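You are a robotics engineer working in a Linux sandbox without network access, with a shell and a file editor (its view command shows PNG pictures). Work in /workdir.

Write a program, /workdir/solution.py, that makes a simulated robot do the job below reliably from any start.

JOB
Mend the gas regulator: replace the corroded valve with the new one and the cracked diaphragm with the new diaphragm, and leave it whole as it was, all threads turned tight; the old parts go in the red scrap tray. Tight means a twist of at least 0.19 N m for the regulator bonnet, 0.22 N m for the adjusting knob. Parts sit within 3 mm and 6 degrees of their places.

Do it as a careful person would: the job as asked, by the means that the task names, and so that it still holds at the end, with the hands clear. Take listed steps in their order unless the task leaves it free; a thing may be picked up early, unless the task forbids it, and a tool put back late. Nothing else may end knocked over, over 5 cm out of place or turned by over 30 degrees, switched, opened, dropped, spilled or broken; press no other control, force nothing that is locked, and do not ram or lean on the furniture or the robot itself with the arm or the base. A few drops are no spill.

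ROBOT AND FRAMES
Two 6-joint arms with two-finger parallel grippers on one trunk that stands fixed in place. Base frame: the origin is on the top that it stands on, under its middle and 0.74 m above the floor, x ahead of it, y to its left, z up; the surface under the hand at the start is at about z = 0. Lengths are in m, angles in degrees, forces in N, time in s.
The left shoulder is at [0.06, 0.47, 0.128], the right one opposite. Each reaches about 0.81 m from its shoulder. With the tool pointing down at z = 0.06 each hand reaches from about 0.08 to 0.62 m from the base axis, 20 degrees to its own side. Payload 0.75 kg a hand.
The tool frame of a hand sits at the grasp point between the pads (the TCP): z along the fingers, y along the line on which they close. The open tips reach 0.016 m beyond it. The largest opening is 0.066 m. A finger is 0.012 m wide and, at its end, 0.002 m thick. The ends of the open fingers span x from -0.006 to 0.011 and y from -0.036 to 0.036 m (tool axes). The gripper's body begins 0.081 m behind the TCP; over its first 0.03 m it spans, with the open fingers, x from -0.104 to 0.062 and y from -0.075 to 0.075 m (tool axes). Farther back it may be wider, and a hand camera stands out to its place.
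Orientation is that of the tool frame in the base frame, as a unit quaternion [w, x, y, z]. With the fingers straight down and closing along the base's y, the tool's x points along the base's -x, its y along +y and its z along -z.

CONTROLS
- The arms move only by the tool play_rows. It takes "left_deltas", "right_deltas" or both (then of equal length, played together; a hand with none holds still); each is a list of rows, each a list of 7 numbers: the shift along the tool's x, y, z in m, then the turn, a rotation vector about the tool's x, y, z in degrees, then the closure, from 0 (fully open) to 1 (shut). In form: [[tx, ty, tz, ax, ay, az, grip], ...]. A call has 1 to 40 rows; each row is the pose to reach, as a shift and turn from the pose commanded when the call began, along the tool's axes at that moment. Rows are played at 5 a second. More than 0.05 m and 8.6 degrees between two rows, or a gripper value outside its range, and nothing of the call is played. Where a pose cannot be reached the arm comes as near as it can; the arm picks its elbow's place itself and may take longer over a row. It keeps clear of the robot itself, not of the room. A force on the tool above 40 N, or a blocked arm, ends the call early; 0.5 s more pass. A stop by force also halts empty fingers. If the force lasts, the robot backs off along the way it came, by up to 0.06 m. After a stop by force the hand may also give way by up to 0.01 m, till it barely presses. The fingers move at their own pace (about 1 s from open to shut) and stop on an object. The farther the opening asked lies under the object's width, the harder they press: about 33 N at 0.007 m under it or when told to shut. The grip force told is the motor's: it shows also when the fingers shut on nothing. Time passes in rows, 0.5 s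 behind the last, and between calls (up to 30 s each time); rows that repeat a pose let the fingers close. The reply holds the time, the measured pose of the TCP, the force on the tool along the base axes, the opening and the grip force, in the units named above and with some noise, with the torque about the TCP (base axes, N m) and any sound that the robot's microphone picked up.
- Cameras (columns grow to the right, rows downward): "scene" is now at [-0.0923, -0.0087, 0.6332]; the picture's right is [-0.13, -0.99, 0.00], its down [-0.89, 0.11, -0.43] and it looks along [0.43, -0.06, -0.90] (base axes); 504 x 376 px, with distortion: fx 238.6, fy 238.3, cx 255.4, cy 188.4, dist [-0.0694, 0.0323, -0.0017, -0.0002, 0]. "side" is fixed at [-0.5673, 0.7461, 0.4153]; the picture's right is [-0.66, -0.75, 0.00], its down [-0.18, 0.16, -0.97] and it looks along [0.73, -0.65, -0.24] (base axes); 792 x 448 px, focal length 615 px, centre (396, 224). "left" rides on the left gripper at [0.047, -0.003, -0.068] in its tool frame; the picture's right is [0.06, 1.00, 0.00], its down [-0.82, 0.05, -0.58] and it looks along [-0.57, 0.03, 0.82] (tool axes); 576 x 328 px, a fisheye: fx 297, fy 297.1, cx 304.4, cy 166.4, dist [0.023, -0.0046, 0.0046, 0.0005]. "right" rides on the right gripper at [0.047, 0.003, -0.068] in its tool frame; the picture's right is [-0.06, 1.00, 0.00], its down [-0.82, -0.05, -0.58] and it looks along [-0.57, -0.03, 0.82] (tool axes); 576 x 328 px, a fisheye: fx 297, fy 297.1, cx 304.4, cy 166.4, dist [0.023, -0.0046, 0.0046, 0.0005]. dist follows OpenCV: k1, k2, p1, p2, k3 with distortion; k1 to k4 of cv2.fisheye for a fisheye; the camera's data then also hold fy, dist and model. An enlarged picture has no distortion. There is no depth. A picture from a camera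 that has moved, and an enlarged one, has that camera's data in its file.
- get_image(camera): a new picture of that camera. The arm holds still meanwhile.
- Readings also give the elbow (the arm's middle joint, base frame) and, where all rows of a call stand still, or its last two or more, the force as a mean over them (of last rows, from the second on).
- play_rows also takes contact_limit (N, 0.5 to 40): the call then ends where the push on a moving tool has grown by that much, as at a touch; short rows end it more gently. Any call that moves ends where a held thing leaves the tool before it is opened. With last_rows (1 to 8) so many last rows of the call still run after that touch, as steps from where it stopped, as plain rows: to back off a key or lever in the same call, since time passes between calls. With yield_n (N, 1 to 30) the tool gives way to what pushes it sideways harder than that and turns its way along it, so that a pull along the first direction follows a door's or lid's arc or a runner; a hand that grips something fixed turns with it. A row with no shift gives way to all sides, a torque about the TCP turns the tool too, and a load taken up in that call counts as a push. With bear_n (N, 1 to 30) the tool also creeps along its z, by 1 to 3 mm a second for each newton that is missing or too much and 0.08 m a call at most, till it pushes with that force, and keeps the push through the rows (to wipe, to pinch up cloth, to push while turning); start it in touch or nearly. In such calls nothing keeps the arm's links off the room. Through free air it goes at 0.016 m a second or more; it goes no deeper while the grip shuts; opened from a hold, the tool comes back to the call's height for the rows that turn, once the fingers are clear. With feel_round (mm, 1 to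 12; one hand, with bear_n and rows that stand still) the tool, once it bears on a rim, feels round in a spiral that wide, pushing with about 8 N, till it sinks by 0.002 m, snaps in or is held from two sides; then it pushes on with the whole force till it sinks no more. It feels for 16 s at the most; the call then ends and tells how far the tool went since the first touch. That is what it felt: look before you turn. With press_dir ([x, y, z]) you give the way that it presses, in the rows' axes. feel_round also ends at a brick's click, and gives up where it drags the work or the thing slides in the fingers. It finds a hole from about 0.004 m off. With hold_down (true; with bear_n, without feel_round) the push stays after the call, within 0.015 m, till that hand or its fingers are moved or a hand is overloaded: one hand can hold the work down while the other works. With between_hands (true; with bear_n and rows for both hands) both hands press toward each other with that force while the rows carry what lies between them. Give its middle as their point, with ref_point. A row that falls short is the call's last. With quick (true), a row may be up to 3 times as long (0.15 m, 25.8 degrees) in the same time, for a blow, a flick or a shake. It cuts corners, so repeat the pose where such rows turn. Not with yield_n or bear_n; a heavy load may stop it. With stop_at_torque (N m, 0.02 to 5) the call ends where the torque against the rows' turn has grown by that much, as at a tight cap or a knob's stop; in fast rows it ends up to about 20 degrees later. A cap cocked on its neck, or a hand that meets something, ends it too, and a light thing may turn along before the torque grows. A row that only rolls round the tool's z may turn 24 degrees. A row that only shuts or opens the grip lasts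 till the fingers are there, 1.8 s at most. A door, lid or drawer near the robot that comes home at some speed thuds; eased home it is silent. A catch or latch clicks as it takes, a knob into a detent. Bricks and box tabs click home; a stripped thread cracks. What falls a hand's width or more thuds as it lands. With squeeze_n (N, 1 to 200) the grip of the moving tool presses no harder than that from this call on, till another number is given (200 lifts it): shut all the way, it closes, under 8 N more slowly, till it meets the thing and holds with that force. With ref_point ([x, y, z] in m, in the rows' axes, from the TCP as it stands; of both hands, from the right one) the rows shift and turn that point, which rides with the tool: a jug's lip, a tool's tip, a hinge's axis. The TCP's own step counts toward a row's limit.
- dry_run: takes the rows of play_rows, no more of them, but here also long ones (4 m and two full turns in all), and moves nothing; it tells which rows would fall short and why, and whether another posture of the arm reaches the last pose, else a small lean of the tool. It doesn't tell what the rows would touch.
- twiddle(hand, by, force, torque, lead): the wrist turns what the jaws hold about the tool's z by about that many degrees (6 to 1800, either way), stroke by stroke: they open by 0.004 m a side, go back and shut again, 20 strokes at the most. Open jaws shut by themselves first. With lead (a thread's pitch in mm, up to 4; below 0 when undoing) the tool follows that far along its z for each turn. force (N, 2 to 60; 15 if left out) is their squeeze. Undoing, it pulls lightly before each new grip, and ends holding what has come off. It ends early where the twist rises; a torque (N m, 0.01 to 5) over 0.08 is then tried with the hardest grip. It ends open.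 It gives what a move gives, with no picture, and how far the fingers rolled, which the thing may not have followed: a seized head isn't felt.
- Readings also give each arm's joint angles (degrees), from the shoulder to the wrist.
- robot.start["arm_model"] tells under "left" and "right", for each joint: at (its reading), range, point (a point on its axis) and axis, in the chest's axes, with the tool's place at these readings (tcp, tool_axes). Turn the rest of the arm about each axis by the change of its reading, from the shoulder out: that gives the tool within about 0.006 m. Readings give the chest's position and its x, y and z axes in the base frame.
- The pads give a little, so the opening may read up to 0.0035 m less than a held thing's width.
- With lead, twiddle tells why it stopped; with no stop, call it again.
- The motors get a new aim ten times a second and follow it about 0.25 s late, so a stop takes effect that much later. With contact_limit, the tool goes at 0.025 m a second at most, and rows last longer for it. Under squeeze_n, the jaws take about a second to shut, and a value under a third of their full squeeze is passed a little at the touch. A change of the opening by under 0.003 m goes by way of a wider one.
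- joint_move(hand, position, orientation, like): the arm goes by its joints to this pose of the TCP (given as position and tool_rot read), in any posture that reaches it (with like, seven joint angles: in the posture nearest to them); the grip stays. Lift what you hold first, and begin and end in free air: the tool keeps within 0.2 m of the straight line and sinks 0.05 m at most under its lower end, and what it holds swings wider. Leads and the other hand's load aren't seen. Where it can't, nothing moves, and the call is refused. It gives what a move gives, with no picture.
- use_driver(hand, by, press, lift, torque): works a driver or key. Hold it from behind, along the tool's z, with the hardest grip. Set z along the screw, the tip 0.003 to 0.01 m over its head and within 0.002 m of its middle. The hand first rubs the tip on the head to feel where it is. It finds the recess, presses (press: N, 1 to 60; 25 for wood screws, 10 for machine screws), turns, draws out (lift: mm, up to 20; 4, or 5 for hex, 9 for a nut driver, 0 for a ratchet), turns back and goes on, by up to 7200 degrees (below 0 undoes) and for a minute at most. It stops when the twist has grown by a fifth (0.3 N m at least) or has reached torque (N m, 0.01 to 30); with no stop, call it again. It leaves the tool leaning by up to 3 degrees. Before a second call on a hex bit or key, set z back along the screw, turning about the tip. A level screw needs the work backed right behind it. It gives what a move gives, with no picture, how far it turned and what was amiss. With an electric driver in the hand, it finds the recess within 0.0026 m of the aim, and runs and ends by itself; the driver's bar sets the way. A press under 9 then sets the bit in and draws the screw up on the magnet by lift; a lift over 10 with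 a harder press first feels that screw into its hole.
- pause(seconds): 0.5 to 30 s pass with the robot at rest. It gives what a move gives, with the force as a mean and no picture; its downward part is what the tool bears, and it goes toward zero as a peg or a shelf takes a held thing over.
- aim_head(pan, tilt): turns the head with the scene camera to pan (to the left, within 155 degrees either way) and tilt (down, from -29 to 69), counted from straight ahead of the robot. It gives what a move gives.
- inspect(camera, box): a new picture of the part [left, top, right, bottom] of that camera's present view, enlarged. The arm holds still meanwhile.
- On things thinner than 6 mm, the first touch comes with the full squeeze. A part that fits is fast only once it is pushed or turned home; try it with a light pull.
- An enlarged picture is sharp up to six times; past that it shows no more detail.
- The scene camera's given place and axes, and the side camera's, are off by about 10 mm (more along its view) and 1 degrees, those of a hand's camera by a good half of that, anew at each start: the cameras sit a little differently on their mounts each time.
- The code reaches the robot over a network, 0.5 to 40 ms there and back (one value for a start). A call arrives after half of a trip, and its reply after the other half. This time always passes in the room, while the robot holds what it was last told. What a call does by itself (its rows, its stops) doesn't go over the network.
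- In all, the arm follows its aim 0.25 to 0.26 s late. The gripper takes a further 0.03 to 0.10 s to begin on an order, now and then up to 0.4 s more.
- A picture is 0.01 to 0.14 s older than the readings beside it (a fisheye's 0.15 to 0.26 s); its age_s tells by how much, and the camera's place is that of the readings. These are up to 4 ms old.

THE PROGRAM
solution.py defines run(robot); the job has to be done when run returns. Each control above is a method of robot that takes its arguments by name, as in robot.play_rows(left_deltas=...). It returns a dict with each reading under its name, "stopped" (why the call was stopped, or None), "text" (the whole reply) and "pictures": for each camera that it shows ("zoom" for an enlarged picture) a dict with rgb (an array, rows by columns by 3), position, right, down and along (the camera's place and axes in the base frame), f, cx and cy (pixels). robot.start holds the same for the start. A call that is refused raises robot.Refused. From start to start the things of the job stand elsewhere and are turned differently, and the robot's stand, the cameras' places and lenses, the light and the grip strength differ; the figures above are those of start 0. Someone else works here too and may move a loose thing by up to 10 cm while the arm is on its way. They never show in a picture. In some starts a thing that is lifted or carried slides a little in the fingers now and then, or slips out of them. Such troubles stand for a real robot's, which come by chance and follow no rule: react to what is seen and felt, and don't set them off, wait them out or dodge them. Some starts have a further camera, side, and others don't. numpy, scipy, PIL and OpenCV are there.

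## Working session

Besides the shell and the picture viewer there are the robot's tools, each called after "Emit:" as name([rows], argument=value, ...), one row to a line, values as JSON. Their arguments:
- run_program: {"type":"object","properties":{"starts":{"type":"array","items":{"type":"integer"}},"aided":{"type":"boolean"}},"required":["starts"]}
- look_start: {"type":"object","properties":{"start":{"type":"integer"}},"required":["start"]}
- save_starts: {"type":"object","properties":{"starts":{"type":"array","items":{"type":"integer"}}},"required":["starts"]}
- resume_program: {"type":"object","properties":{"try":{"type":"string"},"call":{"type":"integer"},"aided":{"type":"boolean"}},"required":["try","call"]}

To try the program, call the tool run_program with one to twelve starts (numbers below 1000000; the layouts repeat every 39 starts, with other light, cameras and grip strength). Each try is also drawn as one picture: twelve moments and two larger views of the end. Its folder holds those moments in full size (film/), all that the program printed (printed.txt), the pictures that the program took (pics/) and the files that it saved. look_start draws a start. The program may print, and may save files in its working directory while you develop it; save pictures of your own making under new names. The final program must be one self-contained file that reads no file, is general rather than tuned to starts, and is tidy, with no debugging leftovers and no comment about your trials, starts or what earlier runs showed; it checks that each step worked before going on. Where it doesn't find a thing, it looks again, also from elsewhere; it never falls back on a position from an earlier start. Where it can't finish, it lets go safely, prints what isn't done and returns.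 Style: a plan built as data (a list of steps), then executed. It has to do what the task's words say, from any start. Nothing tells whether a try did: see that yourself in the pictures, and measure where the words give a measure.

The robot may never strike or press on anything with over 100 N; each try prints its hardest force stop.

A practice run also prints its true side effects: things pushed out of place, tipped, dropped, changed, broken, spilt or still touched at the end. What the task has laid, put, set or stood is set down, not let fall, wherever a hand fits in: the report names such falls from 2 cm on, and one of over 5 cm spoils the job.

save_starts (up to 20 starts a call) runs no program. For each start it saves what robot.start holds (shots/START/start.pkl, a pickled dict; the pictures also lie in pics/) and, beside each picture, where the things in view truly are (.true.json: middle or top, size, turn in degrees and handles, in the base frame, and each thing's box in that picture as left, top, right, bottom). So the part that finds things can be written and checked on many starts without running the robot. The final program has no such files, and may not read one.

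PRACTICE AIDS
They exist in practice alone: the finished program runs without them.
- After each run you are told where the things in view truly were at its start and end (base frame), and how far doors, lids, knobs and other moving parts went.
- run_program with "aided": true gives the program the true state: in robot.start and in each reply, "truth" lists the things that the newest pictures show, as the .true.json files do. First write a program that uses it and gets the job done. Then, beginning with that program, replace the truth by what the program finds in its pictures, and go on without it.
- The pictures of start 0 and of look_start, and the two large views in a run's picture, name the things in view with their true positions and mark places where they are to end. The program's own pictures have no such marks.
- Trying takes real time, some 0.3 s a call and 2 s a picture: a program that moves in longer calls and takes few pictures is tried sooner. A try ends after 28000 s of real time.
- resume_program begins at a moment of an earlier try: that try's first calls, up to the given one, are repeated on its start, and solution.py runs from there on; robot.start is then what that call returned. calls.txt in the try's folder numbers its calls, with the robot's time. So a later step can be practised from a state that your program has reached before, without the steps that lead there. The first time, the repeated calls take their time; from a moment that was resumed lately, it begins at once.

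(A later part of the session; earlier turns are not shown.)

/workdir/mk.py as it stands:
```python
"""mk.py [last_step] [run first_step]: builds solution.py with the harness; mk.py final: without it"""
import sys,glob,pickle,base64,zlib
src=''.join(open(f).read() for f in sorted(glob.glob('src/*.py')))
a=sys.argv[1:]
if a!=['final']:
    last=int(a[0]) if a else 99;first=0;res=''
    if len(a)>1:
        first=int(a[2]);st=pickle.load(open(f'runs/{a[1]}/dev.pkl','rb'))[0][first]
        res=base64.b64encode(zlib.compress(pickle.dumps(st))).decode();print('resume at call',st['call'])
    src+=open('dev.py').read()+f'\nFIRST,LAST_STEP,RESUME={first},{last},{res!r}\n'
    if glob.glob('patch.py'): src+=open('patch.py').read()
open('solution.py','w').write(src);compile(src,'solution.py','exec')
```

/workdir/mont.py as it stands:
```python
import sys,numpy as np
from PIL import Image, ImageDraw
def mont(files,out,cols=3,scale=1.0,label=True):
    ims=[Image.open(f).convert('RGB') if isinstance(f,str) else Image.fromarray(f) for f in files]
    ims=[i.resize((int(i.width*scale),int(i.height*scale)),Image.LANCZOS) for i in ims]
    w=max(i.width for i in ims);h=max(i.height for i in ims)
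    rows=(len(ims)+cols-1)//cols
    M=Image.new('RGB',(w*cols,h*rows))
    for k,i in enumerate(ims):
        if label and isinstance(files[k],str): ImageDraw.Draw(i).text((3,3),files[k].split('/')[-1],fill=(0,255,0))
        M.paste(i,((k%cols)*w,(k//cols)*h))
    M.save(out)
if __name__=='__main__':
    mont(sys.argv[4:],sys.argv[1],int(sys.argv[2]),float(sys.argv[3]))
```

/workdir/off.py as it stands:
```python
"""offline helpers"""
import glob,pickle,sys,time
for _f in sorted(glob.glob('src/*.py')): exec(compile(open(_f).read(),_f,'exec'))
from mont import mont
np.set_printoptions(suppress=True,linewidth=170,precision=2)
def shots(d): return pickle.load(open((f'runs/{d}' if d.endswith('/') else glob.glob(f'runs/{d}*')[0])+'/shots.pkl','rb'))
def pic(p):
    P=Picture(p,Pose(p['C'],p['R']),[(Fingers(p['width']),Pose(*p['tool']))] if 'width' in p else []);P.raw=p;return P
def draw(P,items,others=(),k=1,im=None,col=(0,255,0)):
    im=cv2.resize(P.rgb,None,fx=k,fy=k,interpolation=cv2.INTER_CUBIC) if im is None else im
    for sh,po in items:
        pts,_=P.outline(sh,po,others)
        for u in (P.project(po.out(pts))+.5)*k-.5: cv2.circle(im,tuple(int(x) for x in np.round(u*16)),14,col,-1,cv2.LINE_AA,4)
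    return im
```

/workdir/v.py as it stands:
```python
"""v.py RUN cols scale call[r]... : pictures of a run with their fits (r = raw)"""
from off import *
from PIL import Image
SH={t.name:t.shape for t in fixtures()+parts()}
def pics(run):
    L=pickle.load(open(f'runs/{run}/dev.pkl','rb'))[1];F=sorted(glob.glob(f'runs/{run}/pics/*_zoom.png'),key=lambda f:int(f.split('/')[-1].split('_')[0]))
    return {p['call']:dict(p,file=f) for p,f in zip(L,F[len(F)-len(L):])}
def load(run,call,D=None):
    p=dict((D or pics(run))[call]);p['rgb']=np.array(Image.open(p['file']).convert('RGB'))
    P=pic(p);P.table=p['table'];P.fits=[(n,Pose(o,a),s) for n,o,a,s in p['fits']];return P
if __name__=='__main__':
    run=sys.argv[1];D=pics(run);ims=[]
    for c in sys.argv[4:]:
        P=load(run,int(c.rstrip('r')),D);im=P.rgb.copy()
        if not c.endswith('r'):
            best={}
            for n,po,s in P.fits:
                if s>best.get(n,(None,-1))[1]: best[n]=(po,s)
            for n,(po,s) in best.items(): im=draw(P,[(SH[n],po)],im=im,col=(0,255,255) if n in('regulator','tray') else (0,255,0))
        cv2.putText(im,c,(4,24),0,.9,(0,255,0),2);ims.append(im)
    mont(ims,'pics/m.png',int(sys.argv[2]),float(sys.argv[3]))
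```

```bash
cd /workdir && cat > t39.py <<'E'
import sys,glob,numpy as np
from PIL import Image
from mont import mont
out=[]
for run in sys.argv[1:]:
    F=sorted(glob.glob(f'runs/{run}/pics/*_zoom.png'),key=lambda f:int(f.split('/')[-1].split('_')[0]));L=[]
    for f in F:
        a=np.array(Image.open(f).convert('RGB')).astype(float);b=((a[...,2]>1.35*a[...,0]+8)&(a[...,2]>1.15*a[...,1])).mean()
        if b>.012 and int(f.split('/')[-1].split('_')[0])>400: L.append(f)
    print(run,[f.split('/')[-1][:3] for f in L]);out+=L[:12]
mont(out,'pics/m.png',6,.4)
E
python3 t39.py 028_start25 028_start27; grep -c "does not go into its seat" runs/02[1347]_start*/printed.txt | grep -v ":0"; grep -h "does not go" runs/02[47]_start*/printed.txt | sort | uniq -c
```

```text
028_start25 ['457', '472', '474', '490', '496', '512', '516', '531']
028_start27 ['447', '458', '460', '472', '481', '497', '500', '518', '535']
runs/023_start11/printed.txt:1
runs/023_start15/printed.txt:3
runs/024_start13/printed.txt:2
runs/024_start14/printed.txt:1
runs/024_start15/printed.txt:1
runs/024_start8/printed.txt:1
      1 the bonnet does not go into its seat; trying again
      1 the new diaphragm does not go into its seat; trying again
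      2 the new valve does not go into its seat; trying again
      1 the spring does not go into its seat; trying again
```

View /workdir/pics/m.png

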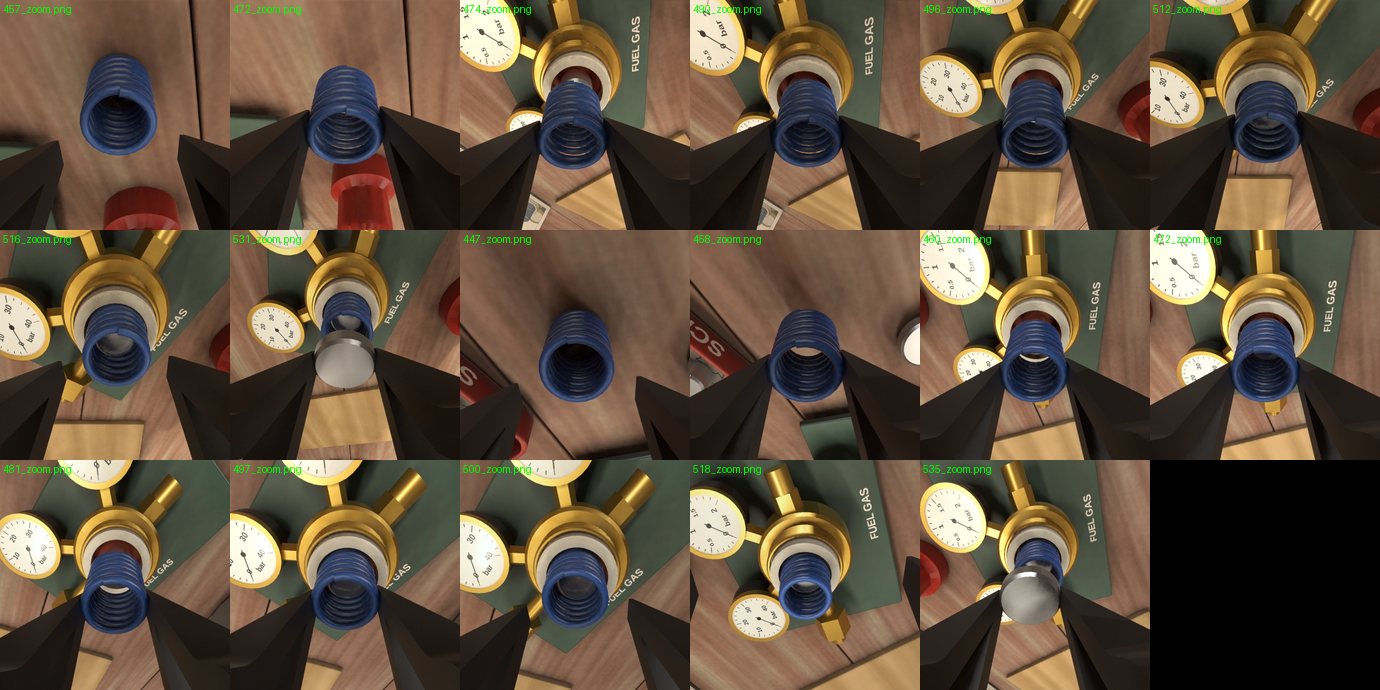

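```bash
cd /workdir && python3 mk.py
```

```text
(no output)
```

Emit:
run_program(starts=[24,59,60,61,62,63,64,65,66,67,68,102], aided=true)

```text
start 24: the program ran to its end; ended at 1078 s after 745 calls; force stops 0; side effects: none; picture: runs/030_start24/film.png
truly, at the start (base frame, m): regulator body middle [0.184, -0.089, 0.036], turned -108.0 degrees; new valve middle [0.316, -0.004, 0.011], turned -61.0 degrees; new diaphragm middle [0.296, 0.069, 0.01], turned -68.0 degrees; regulator bonnet middle [0.177, -0.086, 0.093], turned -108.0 degrees; adjusting knob middle [0.177, -0.086, 0.133], turned -108.0 degrees; scrap tray top [0.306, -0.304, 0.004], turned -97.0 degrees; red towel middle [0.277, 0.52, 0.02], its own corners [[0.239, 0.515, 0.001], [0.199, 0.45, 0.022], [0.226, 0.476, 0.032], [0.307, 0.642, 0.001]], 25% lying open; blue t-shirt middle [0.536, 0.573, 0.044], its own corners (two of the hem, then the upper outer ends) [[0.526, 0.668, 0.005], [0.554, 0.563, 0.002], [0.406, 0.653, 0.012], [0.595, 0.643, 0.001]], the middle of its top edge [0.504, 0.463, 0.004], 12% lying open; bent rod middle [0.225, 0.682, 0.022], turned -88.0 degrees; red scrap tray middle [0.306, -0.304, 0.014], turned -97.0 degrees; service board middle [0.221, 0.241, 0.005], turned -92.0 degrees; bent rod middle [0.225, 0.764, 0.022], turned -92.0 degrees; regulator leaflet middle [0.526, -0.107, 0.133], turned -85.0 degrees; rod board middle [0.151, 0.764, 0.01], turned -90.0 degrees
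truly, at the end (base frame, m): regulator body middle [0.184, -0.089, 0.036], turned -108.0 degrees; new valve middle [0.177, -0.086, 0.069], turned -51.0 degrees; new diaphragm middle [0.177, -0.087, 0.076], turned -85.0 degrees; regulator bonnet middle [0.177, -0.086, 0.093], turned 38.0 degrees; adjusting knob middle [0.177, -0.086, 0.133], turned 38.0 degrees; corroded valve middle [0.328, -0.329, 0.015], turned -168.0 degrees; cracked diaphragm middle [0.289, -0.272, 0.014], turned -150.0 degrees; scrap tray top [0.306, -0.304, 0.004], turned -97.0 degrees; red towel middle [0.277, 0.52, 0.02], its own corners [[0.239, 0.515, 0.001], [0.199, 0.45, 0.022], [0.226, 0.476, 0.032], [0.307, 0.642, 0.001]], 25% lying open; red scrap tray middle [0.306, -0.304, 0.014], turned -97.0 degrees; service board middle [0.221, 0.241, 0.005], turned -92.0 degrees; blue t-shirt middle [0.536, 0.573, 0.044], its own corners (two of the hem, then the upper outer ends) [[0.526, 0.668, 0.005], [0.554, 0.563, 0.002], [0.406, 0.653, 0.012], [0.595, 0.643, 0.001]], the middle of its top edge [0.504, 0.463, 0.004], 12% lying open; bent rod middle [0.225, 0.682, 0.022], turned -88.0 degrees; regulator leaflet middle [0.526, -0.107, 0.133], turned -85.0 degrees; bent rod middle [0.225, 0.764, 0.022], turned -92.0 degrees; rod board middle [0.151, 0.764, 0.01], turned -90.0 degrees

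start 59: the program ran to its end; ended at 1145 s after 783 calls; force stops 0; side effects: none; picture: runs/030_start59/film.png
truly, at the start (base frame, m): regulator body middle [0.364, -0.024, 0.036], turned -115.0 degrees; new valve middle [0.314, 0.191, 0.02], turned -44.0 degrees; new diaphragm middle [0.221, 0.183, 0.019], turned 30.0 degrees; regulator bonnet middle [0.357, -0.021, 0.093], turned -115.0 degrees; adjusting knob middle [0.357, -0.021, 0.133], turned -115.0 degrees; scrap tray top [0.351, -0.274, 0.004], turned -76.0 degrees; red scrap tray middle [0.351, -0.274, 0.014], turned -76.0 degrees; service board middle [0.312, 0.256, 0.005], turned -88.0 degrees; regulator leaflet middle [0.592, -0.023, 0.133], turned -92.0 degrees
truly, at the end (base frame, m): regulator body middle [0.364, -0.024, 0.036], turned -115.0 degrees; new valve middle [0.357, -0.021, 0.069], turned -48.0 degrees; new diaphragm middle [0.357, -0.021, 0.076], turned 27.0 degrees; regulator bonnet middle [0.357, -0.021, 0.093], turned 45.0 degrees; adjusting knob middle [0.357, -0.021, 0.133], turned 45.0 degrees; corroded valve middle [0.33, -0.3, 0.015], turned -140.0 degrees; cracked diaphragm middle [0.365, -0.239, 0.014], turned -148.0 degrees; scrap tray top [0.351, -0.274, 0.004], turned -76.0 degrees; red towel middle [0.327, 0.57, 0.02], its own corners [[0.289, 0.565, 0.001], [0.249, 0.5, 0.022], [0.276, 0.526, 0.032], [0.357, 0.692, 0.001]], 25% lying open; red scrap tray middle [0.351, -0.274, 0.014], turned -76.0 degrees; service board middle [0.312, 0.256, 0.005], turned -88.0 degrees; blue t-shirt middle [0.586, 0.623, 0.044], its own corners (two of the hem, then the upper outer ends) [[0.576, 0.718, 0.005], [0.604, 0.613, 0.002], [0.456, 0.703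, 0.012], [0.645, 0.693, 0.001]], the middle of its top edge [0.554, 0.513, 0.004], 12% lying open; bent rod middle [0.275, 0.732, 0.022], turned -88.0 degrees; clamp strap middle [0.153, 0.739, 0.016], turned 2.0 degrees
the right arm stopped: stopped in row 10 (right hand): the held thing left the tool; the commanded pose is now the measured one; trying again

start 60: the program ran to its end; ended at 1112 s after 770 calls; force stops 0; side effects: none; picture: runs/030_start60/film.png
truly, at the start (base frame, m): regulator body middle [0.183, -0.051, 0.036], turned -105.0 degrees; new valve middle [0.356, 0.004, 0.011], turned 171.0 degrees; new diaphragm middle [0.268, 0.239, 0.019], turned -140.0 degrees; regulator bonnet middle [0.176, -0.05, 0.093], turned -105.0 degrees; adjusting knob middle [0.176, -0.05, 0.133], turned -105.0 degrees; scrap tray top [0.354, -0.283, 0.004], turned -68.0 degrees; red scrap tray middle [0.354, -0.283, 0.014], turned -68.0 degrees; service board middle [0.31, 0.223, 0.005], turned -94.0 degrees; regulator leaflet middle [0.584, -0.049, 0.133], turned -85.0 degrees
truly, at the end (base frame, m): regulator body middle [0.183, -0.051, 0.036], turned -105.0 degrees; new valve middle [0.176, -0.05, 0.069], turned -171.0 degrees; new diaphragm middle [0.175, -0.049, 0.076], turned -172.0 degrees; regulator bonnet middle [0.176, -0.049, 0.093], turned 44.0 degrees; adjusting knob middle [0.176, -0.049, 0.133], turned 44.0 degrees; corroded valve middle [0.37, -0.324, 0.015], turned 180.0 degrees; cracked diaphragm middle [0.342, -0.255, 0.014], turned -142.0 degrees; scrap tray top [0.354, -0.283, 0.004], turned -68.0 degrees; red towel middle [0.327, 0.57, 0.02], its own corners [[0.289, 0.565, 0.001], [0.249, 0.5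, 0.022], [0.276, 0.526, 0.032], [0.357, 0.692, 0.001]], 25% lying open; red scrap tray middle [0.354, -0.283, 0.014], turned -68.0 degrees; service board middle [0.31, 0.223, 0.005], turned -94.0 degrees; blue t-shirt middle [0.586, 0.623, 0.044], its own corners (two of the hem, then the upper outer ends) [[0.576, 0.718, 0.005], [0.604, 0.613, 0.002], [0.456, 0.703, 0.012], [0.645, 0.693, 0.001]], the middle of its top edge [0.554, 0.513, 0.004], 12% lying open; bent rod middle [0.275, 0.732, 0.022], turned -88.0 degrees; clamp strap middle [0.153, 0.739, 0.016], turned 2.0 degrees

start 61: the program ran to its end; ended at 920 s after 567 calls; force stops 0; side effects: none; picture: runs/030_start61/film.png
truly, at the start (base frame, m): regulator body middle [0.204, -0.043, 0.036], turned -76.0 degrees; new valve middle [0.118, 0.162, 0.011], turned 75.0 degrees; new diaphragm middle [0.198, 0.267, 0.019], turned 12.0 degrees; regulator bonnet middle [0.197, -0.045, 0.093], turned -76.0 degrees; adjusting knob middle [0.197, -0.045, 0.133], turned -76.0 degrees; scrap tray top [0.342, -0.27, 0.004], turned -88.0 degrees; red scrap tray middle [0.342, -0.27, 0.014], turned -88.0 degrees; regulator leaflet middle [0.529, -0.1, 0.133], turned -91.0 degrees; service board middle [0.27, 0.231, 0.005], turned -84.0 degrees
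truly, at the end (base frame, m): regulator body middle [0.204, -0.043, 0.036], turned -76.0 degrees; new valve middle [0.197, -0.045, 0.069], turned 80.0 degrees; new diaphragm middle [0.207, -0.039, 0.09], turned -98.0 degrees; slip ring middle [0.21, -0.038, 0.093], turned -74.0 degrees; pressure spring middle [0.219, -0.033, 0.095], turned -65.0 degrees; spring button middle [0.065, -0.071, 0.008], turned -63.0 degrees; regulator bonnet middle [0.341, -0.036, 0.035], turned 52.0 degrees; adjusting knob middle [0.341, -0.036, 0.075], turned 52.0 degrees; corroded valve middle [0.367, -0.292, 0.015], turned -111.0 degrees; cracked diaphragm middle [0.317, -0.241, 0.014], turned -102.0 degrees; scrap tray top [0.342, -0.27, 0.004], turned -88.0 degrees; red towel middle [0.277, 0.57, 0.02], its own corners [[0.238, 0.565, 0.001], [0.199, 0.5, 0.022], [0.226, 0.526, 0.032], [0.307, 0.693, 0.001]], 25% lying open; red scrap tray middle [0.342, -0.27, 0.014], turned -88.0 degrees; service board middle [0.27, 0.231, 0.005], turned -84.0 degrees; blue t-shirt middle [0.535, 0.624, 0.044], its own corners (two of the hem, then the upper outer ends) [[0.526, 0.718, 0.005], [0.554, 0.613, 0.002], [0.406, 0.704, 0.012], [0.595, 0.693, 0.001]], the middle of its top edge [0.504, 0.513, 0.004], 12% lying open; bent rod middle [0.224, 0.732, 0.022], turned -88.0 degrees
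the button is not where it was; trying again
Stopped: the spring is nowhere to be seen. Not done: put the button back, put the bonnet back, tighten the bonnet, tighten the knob, see that the cracked diaphragm is in the tray, see that the corroded valve is in the tray, take the hands away.

start 62: the program ran to its end; ended at 1259 s after 850 calls; force stops 0; side effects: none; picture: runs/030_start62/film.png
truly, at the start (base frame, m): regulator body middle [0.341, -0.021, 0.036], turned -73.0 degrees; new valve middle [0.307, 0.115, 0.011], turned 91.0 degrees; new diaphragm middle [0.09, 0.207, 0.01], turned 100.0 degrees; regulator bonnet middle [0.334, -0.023, 0.093], turned -73.0 degrees; adjusting knob middle [0.334, -0.023, 0.133], turned -73.0 degrees; scrap tray top [0.349, -0.284, 0.004], turned -124.0 degrees; red scrap tray middle [0.349, -0.284, 0.014], turned -124.0 degrees; service board middle [0.375, 0.243, 0.005], turned -92.0 degrees; regulator leaflet middle [0.641, -0.071, 0.133], turned -92.0 degrees
truly, at the end (base frame, m): regulator body middle [0.341, -0.021, 0.036], turned -73.0 degrees; new valve middle [0.333, -0.023, 0.069], turned 86.0 degrees; new diaphragm middle [0.334, -0.023, 0.076], turned 45.0 degrees; regulator bonnet middle [0.334, -0.023, 0.093], turned 124.0 degrees; adjusting knob middle [0.334, -0.023, 0.133], turned 124.0 degrees; corroded valve middle [0.357, -0.316, 0.015], turned -116.0 degrees; cracked diaphragm middle [0.348, -0.247, 0.014], turned -81.0 degrees; scrap tray top [0.349, -0.284, 0.004], turned -124.0 degrees; red towel middle [0.377, 0.57, 0.02], its own corners [[0.338, 0.565, 0.001], [0.299, 0.5, 0.022], [0.326, 0.526, 0.032], [0.407, 0.693, 0.001]], 25% lying open; red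 scrap tray middle [0.349, -0.284, 0.014], turned -124.0 degrees; service board middle [0.375, 0.243, 0.005], turned -92.0 degrees; bent rod middle [0.324, 0.732, 0.022], turned -88.0 degrees; blue t-shirt middle [0.635, 0.624, 0.044], its own corners (two of the hem, then the upper outer ends) [[0.626, 0.718, 0.005], [0.654, 0.613, 0.002], [0.506, 0.704, 0.012], [0.695, 0.693, 0.001]], the middle of its top edge [0.604, 0.513, 0.004], 12% lying open
something lies where the spring should go; trying again
the ring is not where it was; trying again
the cracked diaphragm is not where it was; trying again

start 63: the program ran to its end; ended at 1392 s after 915 calls; force stops 0; side effects: none; picture: runs/030_start63/film.png
truly, at the start (base frame, m): regulator body middle [0.184, -0.089, 0.036], turned -108.0 degrees; new valve middle [0.316, -0.004, 0.011], turned -61.0 degrees; new diaphragm middle [0.296, 0.069, 0.01], turned -68.0 degrees; regulator bonnet middle [0.177, -0.086, 0.093], turned -108.0 degrees; adjusting knob middle [0.177, -0.086, 0.133], turned -108.0 degrees; scrap tray top [0.306, -0.304, 0.004], turned -97.0 degrees; red scrap tray middle [0.306, -0.304, 0.014], turned -97.0 degrees; regulator leaflet middle [0.526, -0.107, 0.133], turned -85.0 degrees; service board middle [0.22, 0.241, 0.005], turned -92.0 degrees
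truly, at the end (base frame, m): regulator body middle [0.184, -0.089, 0.036], turned -108.0 degrees; new valve middle [0.177, -0.086, 0.069], turned -56.0 degrees; new diaphragm middle [0.177, -0.087, 0.076], turned -78.0 degrees; regulator bonnet middle [0.177, -0.086, 0.093], turned 30.0 degrees; adjusting knob middle [0.177, -0.086, 0.133], turned 30.0 degrees; corroded valve middle [0.303, -0.337, 0.015], turned -146.0 degrees; cracked diaphragm middle [0.31, -0.264, 0.014], turned -133.0 degrees; scrap tray top [0.306, -0.304, 0.004], turned -97.0 degrees; red towel middle [0.277, 0.52, 0.02], its own corners [[0.238, 0.515, 0.001], [0.199, 0.45, 0.022], [0.226, 0.476, 0.032], [0.307, 0.643, 0.001]], 25% lying open; red scrap tray middle [0.306, -0.304, 0.014], turned -97.0 degrees; service board middle [0.22, 0.241, 0.005], turned -92.0 degrees; blue t-shirt middle [0.535, 0.574, 0.044], its own corners (two of the hem, then the upper outer ends) [[0.526, 0.668, 0.005], [0.554, 0.563, 0.002], [0.406, 0.654, 0.012], [0.595, 0.643, 0.001]], the middle of its top edge [0.504, 0.463, 0.004], 12% lying open; regulator leaflet middle [0.526, -0.107, 0.133], turned -85.0 degrees
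the right arm stopped: stopped in row 17 (right hand): the held thing left the tool; the commanded pose is now the measured one; trying again

start 64: the program ran to its end; ended at 1137 s after 802 calls; force stops 0; side effects: none; picture: runs/030_start64/film.png
truly, at the start (base frame, m): regulator body middle [0.34, -0.017, 0.036], turned -110.0 degrees; new valve middle [0.212, 0.296, 0.007], turned -77.0 degrees; new diaphragm middle [0.134, 0.225, 0.01], turned 20.0 degrees; regulator bonnet middle [0.333, -0.014, 0.093], turned -110.0 degrees; adjusting knob middle [0.333, -0.014, 0.133], turned -110.0 degrees; scrap tray top [0.406, -0.244, 0.004], turned -68.0 degrees; red scrap tray middle [0.406, -0.244, 0.014], turned -68.0 degrees; service board middle [0.37, 0.263, 0.005], turned -78.0 degrees; regulator leaflet middle [0.638, -0.005, 0.133], turned -90.0 degrees
truly, at the end (base frame, m): regulator body middle [0.34, -0.017, 0.036], turned -110.0 degrees; new valve middle [0.333, -0.015, 0.069], turned -78.0 degrees; new diaphragm middle [0.333, -0.015, 0.076], turned -65.0 degrees; regulator bonnet middle [0.333, -0.015, 0.093], turned 61.0 degrees; adjusting knob middle [0.333, -0.015, 0.133], turned 61.0 degrees; corroded valve middle [0.422, -0.286, 0.015], turned -168.0 degrees; cracked diaphragm middle [0.392, -0.217, 0.014], turned -132.0 degrees; scrap tray top [0.406, -0.244, 0.004], turned -68.0 degrees; red towel middle [0.377, 0.57, 0.02], its own corners [[0.338, 0.565, 0.001], [0.299, 0.5, 0.022], [0.326, 0.526, 0.032], [0.407, 0.693, 0.001]], 25% lying open; service board middle [0.37, 0.263, 0.005], turned -78.0 degrees; red scrap tray middle [0.406, -0.244, 0.014], turned -68.0 degrees; bent rod middle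 [0.324, 0.732, 0.022], turned -88.0 degrees; clamp strap middle [0.203, 0.739, 0.016], turned 2.0 degrees; blue t-shirt middle [0.635, 0.624, 0.044], its own corners (two of the hem, then the upper outer ends) [[0.626, 0.718, 0.005], [0.654, 0.613, 0.002], [0.506, 0.704, 0.012], [0.695, 0.693, 0.001]], the middle of its top edge [0.604, 0.513, 0.004], 12% lying open; wing nut middle [0.126, 0.739, 0.019], turned -50.0 degrees

start 65: the program ran to its end; ended at 1189 s after 851 calls; force stops 0; side effects: none; picture: runs/030_start65/film.png
truly, at the start (base frame, m): regulator body middle [0.28, -0.057, 0.036], turned -122.0 degrees; new valve middle [0.115, 0.114, 0.011], turned -103.0 degrees; new diaphragm middle [0.195, 0.137, 0.019], turned 149.0 degrees; regulator bonnet middle [0.274, -0.053, 0.093], turned -122.0 degrees; adjusting knob middle [0.274, -0.053, 0.133], turned -122.0 degrees; scrap tray top [0.312, -0.351, 0.004], turned -125.0 degrees; red scrap tray middle [0.312, -0.351, 0.014], turned -125.0 degrees; service board middle [0.323, 0.188, 0.005], turned -90.0 degrees; regulator leaflet middle [0.592, -0.057, 0.133], turned -89.0 degrees
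truly, at the end (base frame, m): regulator body middle [0.28, -0.057, 0.036], turned -122.0 degrees; new valve middle [0.274, -0.053, 0.069], turned -85.0 degrees; new diaphragm middle [0.273, -0.053, 0.076], turned 144.0 degrees; regulator bonnet middle [0.274, -0.053, 0.093], turned -168.0 degrees; adjusting knob middle [0.274, -0.053, 0.133], turned -168.0 degrees; corroded valve middle [0.313, -0.393, 0.015], turned -177.0 degrees; cracked diaphragm middle [0.311, -0.315, 0.014], turned -147.0 degrees; scrap tray top [0.312, -0.351, 0.004], turned -125.0 degrees; red scrap tray middle [0.312, -0.351, 0.014], turned -125.0 degrees; red towel middle [0.327, 0.52, 0.02], its own corners [[0.289, 0.515, 0.001], [0.249, 0.45, 0.022], [0.276, 0.476, 0.032], [0.357, 0.642, 0.001]], 25% lying open; service board middle [0.323, 0.188, 0.005], turned -90.0 degrees; bent rod middle [0.275, 0.682, 0.022], turned -88.0 degrees; blue t-shirt middle [0.586, 0.573, 0.044], its own corners (two of the hem, then the upper outer ends) [[0.576, 0.668, 0.005], [0.604, 0.563, 0.002], [0.456, 0.653, 0.012], [0.645, 0.643, 0.001]], the middle of its top edge [0.554, 0.463, 0.004], 12% lying open; rod board middle [0.201, 0.764, 0.01], turned -90.0 degrees
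the ring does not go into its seat; trying again
the right arm stopped: stopped in row 8 (right hand): the held thing left the tool; the commanded pose is now the measured one; trying again

start 66: the program ran to its end; ended at 1043 s after 741 calls; force stops 0; side effects: none; picture: runs/030_start66/film.png
truly, at the start (base frame, m): regulator body middle [0.207, -0.02, 0.036], turned -105.0 degrees; new valve middle [0.13, 0.309, 0.02], turned -1.0 degrees; new diaphragm middle [0.115, 0.189, 0.015], turned -33.0 degrees; regulator bonnet middle [0.199, -0.018, 0.093], turned -105.0 degrees; adjusting knob middle [0.199, -0.018, 0.133], turned -105.0 degrees; scrap tray top [0.318, -0.231, 0.004], turned -80.0 degrees; regulator leaflet middle [0.526, 0.058, 0.133], turned -91.0 degrees; red scrap tray middle [0.318, -0.231, 0.014], turned -80.0 degrees; service board middle [0.254, 0.253, 0.005], turned -87.0 degrees
truly, at the end (base frame, m): regulator body middle [0.207, -0.02, 0.036], turned -105.0 degrees; new valve middle [0.2, -0.019, 0.069], turned 77.0 degrees; new diaphragm middle [0.2, -0.019, 0.076], turned -5.0 degrees; regulator bonnet middle [0.2, -0.018, 0.093], turned 49.0 degrees; adjusting knob middle [0.2, -0.018, 0.133], turned 49.0 degrees; corroded valve middle [0.346, -0.248, 0.015], turned -129.0 degrees; cracked diaphragm middle [0.29, -0.206, 0.014], turned -115.0 degrees; scrap tray top [0.318, -0.231, 0.004], turned -80.0 degrees; red towel middle [0.277, 0.57, 0.02], its own corners [[0.238, 0.565, 0.001], [0.199, 0.5, 0.022], [0.226, 0.526, 0.032], [0.307, 0.693, 0.001]], 25% lying open; service board middle [0.254, 0.253, 0.005], turned -87.0 degrees; red scrap tray middle [0.318, -0.231, 0.014], turned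 -80.0 degrees; blue t-shirt middle [0.535, 0.624, 0.044], its own corners (two of the hem, then the upper outer ends) [[0.526, 0.718, 0.005], [0.554, 0.613, 0.002], [0.406, 0.704, 0.012], [0.595, 0.693, 0.001]], the middle of its top edge [0.504, 0.513, 0.004], 12% lying open; bent rod middle [0.224, 0.732, 0.022], turned -88.0 degrees; regulator leaflet middle [0.526, 0.058, 0.133], turned -91.0 degrees

start 67: the program ran to its end; ended at 1143 s after 753 calls; force stops 0; side effects: none; picture: runs/030_start67/film.png
truly, at the start (base frame, m): regulator body middle [0.259, -0.033, 0.036], turned -46.0 degrees; new valve middle [0.059, 0.124, 0.011], turned 157.0 degrees; new diaphragm middle [0.262, 0.226, 0.019], turned -162.0 degrees; regulator bonnet middle [0.254, -0.038, 0.093], turned -46.0 degrees; adjusting knob middle [0.254, -0.038, 0.133], turned -46.0 degrees; scrap tray top [0.279, -0.279, 0.004], turned -99.0 degrees; service board middle [0.271, 0.233, 0.005], turned -85.0 degrees; regulator leaflet middle [0.546, 0.039, 0.133], turned -90.0 degrees; red scrap tray middle [0.279, -0.279, 0.014], turned -99.0 degrees
truly, at the end (base frame, m): regulator body middle [0.259, -0.033, 0.036], turned -45.0 degrees; new valve middle [0.254, -0.038, 0.069], turned -174.0 degrees; new diaphragm middle [0.254, -0.038, 0.076], turned -178.0 degrees; regulator bonnet middle [0.254, -0.038, 0.093], turned 135.0 degrees; adjusting knob middle [0.254, -0.038, 0.133], turned 135.0 degrees; corroded valve middle [0.3, -0.304, 0.015], turned -90.0 degrees; cracked diaphragm middle [0.26, -0.246, 0.014], turned -54.0 degrees; scrap tray top [0.279, -0.279, 0.004], turned -99.0 degrees; red towel middle [0.277, 0.57, 0.02], its own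 corners [[0.238, 0.565, 0.001], [0.199, 0.5, 0.022], [0.226, 0.526, 0.032], [0.307, 0.693, 0.001]], 25% lying open; red scrap tray middle [0.279, -0.279, 0.014], turned -99.0 degrees; service board middle [0.271, 0.233, 0.005], turned -85.0 degrees; blue t-shirt middle [0.535, 0.624, 0.044], its own corners (two of the hem, then the upper outer ends) [[0.526, 0.718, 0.005], [0.554, 0.613, 0.002], [0.406, 0.704, 0.012], [0.595, 0.693, 0.001]], the middle of its top edge [0.504, 0.513, 0.004], 12% lying open

start 68: the program ran to its end; ended at 361 s after 194 calls; force stops 0; side effects: regulator spring is still touched; spring button is still touched; picture: runs/030_start68/film.png
truly, at the start (base frame, m): regulator body middle [0.337, 0.008, 0.036], turned -87.0 degrees; new valve middle [0.269, 0.179, 0.02], turned 174.0 degrees; new diaphragm middle [0.148, 0.227, 0.01], turned 105.0 degrees; regulator bonnet middle [0.33, 0.007, 0.093], turned -87.0 degrees; adjusting knob middle [0.33, 0.007, 0.133], turned -87.0 degrees; scrap tray top [0.412, -0.227, 0.004], turned -97.0 degrees; red scrap tray middle [0.412, -0.227, 0.014], turned -97.0 degrees; service board middle [0.379, 0.286, 0.005], turned -86.0 degrees; regulator leaflet middle [0.635, -0.036, 0.133], turned -91.0 degrees
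truly, at the end (base frame, m): regulator body middle [0.337, 0.008, 0.036], turned -87.0 degrees; new valve middle [0.269, 0.179, 0.02], turned 174.0 degrees; new diaphragm middle [0.148, 0.227, 0.01], turned 105.0 degrees; slip ring middle [0.33, 0.007, 0.074], turned -87.0 degrees; pressure spring middle [0.212, 0.113, 0.019], turned -166.0 degrees; spring button middle [0.212, 0.113, 0.04], turned -166.0 degrees; regulator bonnet middle [0.195, 0.009, 0.035], turned 75.0 degrees; adjusting knob middle [0.195, 0.009, 0.075], turned 75.0 degrees; cracked diaphragm middle [0.33, 0.007, 0.075], turned -87.0 degrees; scrap tray top [0.412, -0.227, 0.004], turned -97.0 degrees; service board middle [0.379, 0.286, 0.005], turned -86.0 degrees; red scrap tray middle [0.412, -0.227, 0.014], turned -97.0 degrees; regulator leaflet middle [0.635, -0.036, 0.133], turned -91.0 degrees
something lies where the button should go; trying again
something lies where the button should go; trying again
something lies where the button should go; trying again
something lies where the button should go; trying again
Stopped: there is no room to set the button down. Not done: lay the button aside, lay the spring aside, lay the ring aside, scrap the cracked diaphragm, scrap the corroded valve, fit the new valve, fit the new diaphragm, put the ring back, put the spring back, put the button back, put the bonnet back, tighten the bonnet, tighten the knob, see that the cracked diaphragm is in the tray, see that the corroded valve is in the tray, take the hands away.

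start 102: the program ran to its end; ended at 1015 s after 678 calls; force stops 0; side effects: none; picture: runs/030_start102/film.png
truly, at the start (base frame, m): regulator body middle [0.184, -0.089, 0.036], turned -108.0 degrees; new valve middle [0.316, -0.004, 0.011], turned -61.0 degrees; new diaphragm middle [0.296, 0.069, 0.01], turned -68.0 degrees; regulator bonnet middle [0.177, -0.086, 0.093], turned -108.0 degrees; adjusting knob middle [0.177, -0.086, 0.133], turned -108.0 degrees; scrap tray top [0.306, -0.304, 0.004], turned -97.0 degrees; regulator leaflet middle [0.526, -0.107, 0.133], turned -85.0 degrees; red scrap tray middle [0.306, -0.304, 0.014], turned -97.0 degrees; service board middle [0.22, 0.241, 0.005], turned -92.0 degrees
truly, at the end (base frame, m): regulator body middle [0.184, -0.089, 0.036], turned -108.0 degrees; new valve middle [0.177, -0.087, 0.069], turned -51.0 degrees; new diaphragm middle [0.177, -0.087, 0.076], turned -81.0 degrees; regulator bonnet middle [0.177, -0.086, 0.093], turned 32.0 degrees; adjusting knob middle [0.177, -0.086, 0.133], turned 32.0 degrees; corroded valve middle [0.299, -0.337, 0.015], turned -147.0 degrees; cracked diaphragm middle [0.308, -0.264, 0.014], turned -134.0 degrees; scrap tray top [0.306, -0.304, 0.004], turned -97.0 degrees; red towel middle [0.277, 0.52, 0.02], its own corners [[0.238, 0.515, 0.001], [0.199, 0.45, 0.022], [0.226, 0.476, 0.032], [0.307, 0.643, 0.001]], 25% lying open; red scrap tray middle [0.306, -0.304, 0.014], turned -97.0 degrees; service board middle [0.22, 0.241, 0.005], turned -92.0 degrees; blue t-shirt middle [0.535, 0.574, 0.044], its own corners (two of the hem, then the upper outer ends) [[0.526, 0.668, 0.005], [0.554, 0.563, 0.002], [0.406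, 0.654, 0.012], [0.595, 0.643, 0.001]], the middle of its top edge [0.504, 0.463, 0.004], 12% lying open; regulator leaflet middle [0.526, -0.107, 0.133], turned -85.0 degrees
```

```bash
cd /workdir; cat lg; awk '/STEP 5/,0' runs/030_start68/log.txt | cut -c1-175 | head -52
```

```text
#!/bin/bash
# lg RUN a b [cols]
awk -F'[][]' -v a=$2 -v b=$3 '$2>=a && $2<=b' runs/$1/log.txt | cut -c1-${4:-150}
[152] STEP 5 lay the button aside  real 733s cpu 42s
[152]   grasp button left [319.3   8.1 125.7] yaw -42 lean 10 rise 19 w 32 cpu 0.3
[153]      open 44 -> 44.0 at [182.2  11.7 115.3] Tz 0.07
[154]       l n8 at [317.9  11.1 148.2] err [-1.3  3.   4. ] q5 21 F [-1.   3.8 -0.3] Tz -0.03 w 44.0
[155]    fit regulator 0.69 [318.7   8.9  -0.6] yaw -87.0
[155]    see button n1 0.65 [318.4   9.3 100. ] tilt 0.1@65  TRUE [0.329, 0.008, 0.108] t0
[156]       l nudge at [319.5   8.1 146.5] err [ 0.5 -0.6 -1.7] tilt 0.5 F [-0.9  1.7 -0.4] w 44.0
[157]       l nudge at [319.7   8.3 141.7] err [ 0.7 -0.5  3.2] tilt 0.6 F [ 1.1 -1.5  2.5] w 44.0
[158]       l nudge at [319.3   8.3 133.1] err [ 0.3 -0.4 -0.5] tilt 0.3 F [-0.4  1.7  1.3] w 44.0
[159]       l nudge at [319.    9.2 122.4] err [-0.   0.5 -2.7] tilt 0.2 F [ 1.  -2.   0.5] w 44.0
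[159]     creep True miss [-0.   0.5 -2.5]
[160]      open 0 -> 31.0 at [319.2   9.  123.4] Tz -0.01
[161]       l nudge at [317.9  10.7 123.3] err [-1.3  1.8 -6.1] tilt 0.6 F [-0.5  0.1 -1.7] w 31.0
[162]       l nudge at [319.4   9.3 126.1] err [0.2 0.3 2.8] tilt 0.2 F [-0.6  1.5 -2.5] w 31.0
[163]       l nudge at [319.1   9.4 126.9] err [-0.1  0.4 -5.2] tilt 0.2 F [-0.4  1.2 -2.9] w 31.0
[164]       l nudge at [319.    9.1 133.4] err [-0.2  0.1  0.5] tilt 0.3 F [-1.1  1.  -3.3] w 31.0
[165]       l nudge at [319.3   8.5 139.9] err [ 0.1 -0.5  0.5] tilt 0.2 F [ 0.1  1.6 -4.5] w 31.0
[166]       l nudge at [319.2   8.8 144.6] err [-0.  -0.1  2.7] tilt 0.3 F [-1.3  1.7 -3.9] w 31.0
[166]     creep True miss [-0.  -0.1  2.7]
[167]    fit regulator 0.60 [318.8   8.8  -0. ] yaw -86.9
[167]    see button n1 0.63 [319.5   8.3 122.5] tilt 0.7@27 inhand [ 3.  -0.2 21.9] slant 9.7 TRUE [0.33, 0.007, 0.13] t0
[168]       l n14 at [202.  114.9  57. ] err [ 2.4 -0.7  2.8] q5 13 F [ 0.6 -0.2 -0.1] Tz -0.02 w 31.0
[169]    see button n1 0.67 [202.5 114.3  34.9] tilt 0.7@158 inhand [ 3.  -0.1 21.8] slant 9.6 TRUE [0.213, 0.113, 0.043] t1
[170]       l nudge at [199.4 116.   56. ] err [-0.3  0.4 -0.9] tilt 0.2 F [ 0.  -0.8 -0.2] w 31.0
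[171]       l nudge at [199.9 114.1  53.7] err [ 0.2 -1.4  5.7] tilt 0.5 F [-2.3  3.4 15.1] w 31.0
[172]       l nudge at [200.9 112.8  53.2] err [ 1.2 -2.8  7.5] tilt 1.2 F [-3.3  6.9 22.3] w 31.0
[172]     creep False miss [ 1.2 -2.8 31.7]
[172]   MISHAP something lies where the button should go
[173]      open 0 -> 31.0 at [201.2 110.5  53.4] Tz 0.06
[174]       l n10 at [201.  112.5  52.9] err [ 1.6 -2.5 -1.1] q5 80 F [0.4 2.6 5. ] Tz -0.03 w 31.0
[175]    see button n1 0.69 [201.3 112.3  31.8] tilt 0.3@92 inhand [ 3.2 -0.1 20.8] slant 9.7 TRUE [0.212, 0.112, 0.04] t0
[176]       l nudge at [199.6 114.1  53. ] err [-0.  -1.   0.1] tilt 0.2 F [1.2 0.5 3. ] w 31.0
[177]       l nudge at [199.6 114.4  52.8] err [-0.1 -0.8  7.7] tilt 0.4 F [-1.6  2.  18. ] w 31.0
[178]       l nudge at [199.8 114.4  50.4] err [ 0.2 -0.8  5.6] tilt 1.0 F [-2.2  3.6 27.8] w 31.0
[178]     creep False miss [ 0.2 -0.8 29.8]
[178]   MISHAP something lies where the button should go
[179]      open 0 -> 31.0 at [199.9 114.5  50.5] Tz 0.04
[180]       l n10 at [199.7 112.8  50. ] err [-0.1 -1.9 -3.1] q5 137 F [-0.3  2.   9.2] Tz -0.11 w 31.0
[181]    see button n1 0.59 [199.9 112.8  31.7] tilt 0.2@-3 inhand [ 2.9  0.1 18.1] slant 9.4 TRUE [0.211, 0.112, 0.04] t0
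[182]       l nudge at [199.6 112.9  50. ] err [-0.1 -2.2 -0. ] tilt 0.5 F [-0.5 -1.6  7.8] w 31.0
[183]       l nudge at [199.5 114.   50.1] err [-0.2 -1.1  0.1] tilt 0.9 F [-0.9 -1.2  6.9] w 31.0
[184]       l nudge at [199.4 114.2  49.7] err [-0.3 -0.8  7.7] tilt 0.0 F [-1.  -2.2 20.7] w 31.0
[185]       l nudge at [199.4 114.1  46.9] err [-0.4 -0.9  5.2] tilt 0.7 F [-4.5  0.7 27.3] w 31.0
[185]     creep False miss [-0.4 -0.9 29.1]
[185]   MISHAP something lies where the button should go
[186]      open 0 -> 31.0 at [199.4 114.1  46.9] Tz 0.05
[187]       l n28 at [205.5 120.   45.7] err [ 6.   6.1 -5.7] q5 -53 F [0.5 1.1 9.2] Tz 0.08 w 30.7
[188]    see button n1 0.55 [205.9 121.   31.9] tilt 0.6@-55 inhand [ 1.4 -0.  13.8] slant 1.7 TRUE [0.217, 0.12, 0.04] t1
[189]       l nudge at [201.4 116.3  45.9] err [2.  2.3 0.2] tilt 1.2 F [3.2 1.4 8.4] w 30.7
[190]       l nudge at [201.6 115.2  46.1] err [2.1 1.2 0.2] tilt 0.3 F [ 1.6  7.7 12.9] w 30.7
[191]       l nudge at [200.6 114.2  45.9] err [ 1.1  0.2 -0.2] tilt 0.4 F [4.3 4.9 9.7] w 30.7
[192]       l nudge at [200.8 113.5  45.5] err [ 1.3 -0.4  7.7] tilt 0.3 F [ 2.7 10.6 21.4] w 30.7
```

```bash
cd /workdir && awk '/STEP 13/,0' runs/030_start61/log.txt | grep -v "nudge" | cut -c1-175 | head -60
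```

```text
[408] STEP 13 put the spring back  real 1301s cpu 97s
[408]   grasp spring right [ 185.8 -197.6   40.8] yaw 72 lean 0 rise 25 w 32 cpu 1.0
[409]      open 44 -> 43.9 at [191.5 -41.9 105.3] Tz -0.01
[410]       r n8 at [ 186.3 -197.7   69. ] err [ 0.5 -0.2  3.1] q5 -6 F [-0.8  1.3  1.8] Tz -0.06 w 43.9
[411]    see spring n1 0.58 [ 184.2 -201.    -0.2] tilt 0.4@7  TRUE [0.189, -0.201, 0.019] t0
[415]     creep True miss [-0.1 -0.5 -1.3]
[416]      open 0 -> 31.3 at [ 184.6 -198.4   39.4] Tz 0.10
[422]     creep True miss [ 0.1 -0.3 -0.2]
[423]    see spring n1 0.52 [ 184.2 -200.9   24.5] tilt 0.5@-171 inhand [ 2.2 -0.2 39.8] slant 0.5 TRUE [0.189, -0.201, 0.044] t0
[424]       r n14 at [190.4 -41.4 133.9] err [-1.2  1.4  1.2] q5 -2 F [ 0.3 -1.2  1.5] Tz 0.01 w 30.9
[425]    fit regulator 0.65 [190.7 -45.3  -0. ] yaw -75.6
[425]    see spring n1 0.53 [189.6 -43.4  94.5] tilt 0.5@-89 inhand [ 2.4 -0.2 39.4] slant 0.5 TRUE [0.195, -0.044, 0.114] t1
[439]     creep True miss [ 0.2 -0.5  0.3]
[440]    fit regulator 0.70 [190.7 -45.2  -0.1] yaw -75.5
[440]    see spring n1 0.51 [190.9 -45.7  69.2] tilt 0.5@-77 inhand [ 2.7 -0.  38.9] slant 0.2 TRUE [0.197, -0.046, 0.088] t0
[441]      open 45 -> 45.2 at [191.7 -43.3 108.1] Tz -0.03
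[442]       r n4 at [191.1 -44.  131.1] err [-0.5 -0.6 -6.3] q5 -2 F [ 0.1 -0.2 -2.2] Tz 0.01 w 45.2
[443]    fit regulator 0.71 [190.6 -44.9  -0.1] yaw -75.4
[443]    see spring n1 0.52 [190.8 -45.5  68.9] tilt 0.6@22  TRUE [0.197, -0.046, 0.088] t0
[443] STEP 14 put the button back  real 1354s cpu 100s
[443]   grasp button right [  94.6 -137.1   24.6] yaw 86 lean 0 rise 19 w 32 cpu 1.7
[444]       r n10 at [  95.6 -135.2   44.4] err [1.  2.  1.3] q5 -1 F [0.  1.  1.3] Tz 0.00 w 45.2
[445]    see button n1 0.00 [ 107.3 -135.1    0.2] tilt 1.0@171  TRUE [0.065, -0.071, 0.008] t0
[445]    see button n58 0.08 [  68.1 -107.2   16.3] tilt 89.9@-46  TRUE [0.065, -0.071, 0.008] t0
[445]   MISHAP the button is not where it was
[446]      open 45 -> 45.2 at [  95.7 -135.9   43.9] Tz 0.02
[447]      open 66 -> 66.0 at [  95.9 -135.9   44. ] Tz 0.02
[448]       r n9 at [  51.6 -158.5   74.5] err [ 0.4 -0.6 -0. ] q5 62 F [0.1 2.2 0.1] Tz 0.02 w 66.0
[449]    see button n58 0.12 [ 122.7 -117.4    9.1] tilt 51.0@3 
[451]       r n17 at [ 328.2 -417.7  248.2] err [-1.8  2.3 -1.8] q5 2 F [ 0.9  0.5 -1.9] Tz -0.02 w 66.0
[453]    fit regulator 0.54 [190.2 -44.8   0.4] yaw -75.1
[454]    fit tray 0.47 [ 337.2 -268.9    0.1] yaw -88.4
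[455]    fit board 0.79 [262.8 232.   -1.3] yaw -83.4
[456]    fit leaflet 0.75 [431.6 -97.4   0.2] yaw -90.6
[463]      open 66 -> 66.0 at [327.8 420.2 253.8] Tz -0.01
[464]       l n27 at [106.5 -42.9  89. ] err [0.7 0.1 1.9] q5 -65 F [-1.  -1.7  1.9] Tz 0.01 w 66.0
[465]    see button n58 0.60 [ 59.2 -71.8  -0.2] tilt 0.1@-98  TRUE [0.065, -0.071, 0.008] t0
[466]       l n26 at [330.9 419.7 249.1] err [ 0.9 -0.3 -0.9] q5 1 F [ 2.9 -1.1  1.7] Tz -0.03 w 66.0
[467]       r n16 at [156.9 -93.  191. ] err [ 2.4 -0.2  1.1] q5 16 F [-0.9 -4.  -2. ] Tz 0.09 w 66.0
[468]    fit regulator 0.64 [190.8 -45.   -0. ] yaw -75.6
[468]    see spring n46 0.01 [177.7 -54.6  92.3] tilt 32.0@-90  TRUE [0.219, -0.033, 0.095] t69
[470]       r n16 at [ 330.1 -419.4  249.8] err [ 0.1  0.6 -0.2] q5 1 F [2.3 0.4 2.7] Tz -0.05 w 66.0
[472]    fit regulator 0.51 [190.2 -44.9   0.3] yaw -75.1
[473]    fit tray 0.48 [ 337.3 -269.2    0.2] yaw -88.0
[474]    fit board 0.79 [262.8 232.   -1.2] yaw -83.3
[475]    fit leaflet 0.75 [431.6 -97.4   0.2] yaw -90.6
[482]       l n18 at [263.9  43.5 116.3] err [1.8 4.4 1.8] q5 -26 F [-2.2  5.  -0.5] Tz 0.02 w 66.0
[483]    see spring n33 0.03 [219.6  -2.3  18.3] tilt 97.3@-3  TRUE [0.219, -0.033, 0.095] t69
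[485]       l n18 at [332.3 419.5 252.2] err [ 2.3 -0.5  2.2] q5 2 F [ 3.5 -0.5  2. ] Tz -0.01 w 66.0
[487]    fit regulator 0.51 [190.2 -44.9   0.3] yaw -75.1
[488]    fit tray 0.47 [ 337.3 -269.2    0.2] yaw -88.0
[489]    fit board 0.79 [262.8 232.   -1.2] yaw -83.3
[490]    fit leaflet 0.75 [431.6 -97.4   0.2] yaw -90.6
[497]       l n18 at [264.   39.6 111.9] err [ 1.8 -0.2 -2.6] q5 -26 F [-1.8  2.9  0. ] Tz 0.04 w 66.0
[498]    see spring n33 0.02 [233.6 -11.8   3.7] tilt 15.8@43  TRUE [0.219, -0.033, 0.095] t69
[499]       l n18 at [328.3 419.4 251.4] err [-1.7 -0.6  1.4] q5 2 F [ 2.8 -0.8  1.6] Tz -0.04 w 66.0
[500]       r n9 at [ 221.3 -220.1  239.2] err [ 1.3 -0.1 -0.8] q5 -2 F [-1.  -3.9 -2.8] Tz -0.06 w 66.0
[502]       r n15 at [ 299.1 -279.9  221.3] err [-0.9  0.1  1.3] q5 -100 F [2.3 2.6 1.5] Tz -0.03 w 66.0
[504]       r n7 at [ 302.7 -101.3  220. ] err [ 2.7 -1.3  0. ] q5 -116 F [-4.1 -5.4 -2.3] Tz -0.06 w 66.0
[506]       r n13 at [239.3 -18.5 218.4] err [-0.7  1.5 -1.6] q5 -34 F [2.4 4.7 1. ] Tz 0.06 w 66.0
```

```bash
cd /workdir && python3 v.py 030_start61 3 0.7 443r 453r 465r 468r 472r 449r; python3 - <<'E'
import pickle
S,D=pickle.load(open('runs/030_start61/dev.pkl','rb'))
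for p in D:
    if 440<p['call']<470: print(p['call'],p['hand'],[(t['name'][:14],t['centre'],t['tilt']) for t in p['truth'] or [] if t['name'].endswith(('spring','ring'))])
E
ls runs/030_start61/film
```

```text
443 right [('slip ring', [0.197, -0.046, 0.075], 0), ('pressure sprin', [0.197, -0.046, 0.088], 0)]
445 right []
449 right []
450 right [('slip ring', [0.197, -0.046, 0.075], 0), ('pressure sprin', [0.197, -0.046, 0.088], 0)]
452 scene [('slip ring', [0.197, -0.046, 0.075], 0), ('pressure sprin', [0.197, -0.046, 0.088], 0)]
453 scene [('slip ring', [0.197, -0.046, 0.075], 0), ('pressure sprin', [0.197, -0.046, 0.088], 0)]
454 scene []
455 scene []
456 scene [('slip ring', [0.197, -0.046, 0.075], 0), ('pressure sprin', [0.197, -0.046, 0.088], 0)]
457 scene []
458 scene [('slip ring', [0.197, -0.046, 0.075], 0), ('pressure sprin', [0.197, -0.046, 0.088], 0)]
459 scene []
460 scene [('pressure sprin', [0.197, -0.046, 0.088], 0)]
461 scene [('slip ring', [0.197, -0.046, 0.075], 0), ('pressure sprin', [0.197, -0.046, 0.088], 0)]
462 scene []
465 left []
468 right [('slip ring', [0.21, -0.038, 0.093], 69), ('pressure sprin', [0.219, -0.033, 0.095], 69)]
469 right [('slip ring', [0.21, -0.038, 0.093], 69), ('pressure sprin', [0.219, -0.033, 0.095], 69)]
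00_0s.png
01_29s.png
02_73s.png
03_117s.png
04_170s.png
05_215s.png
06_302s.png
07_374s.png
08_526s.png
09_654s.png
10_860s.png
11_920s.png
```

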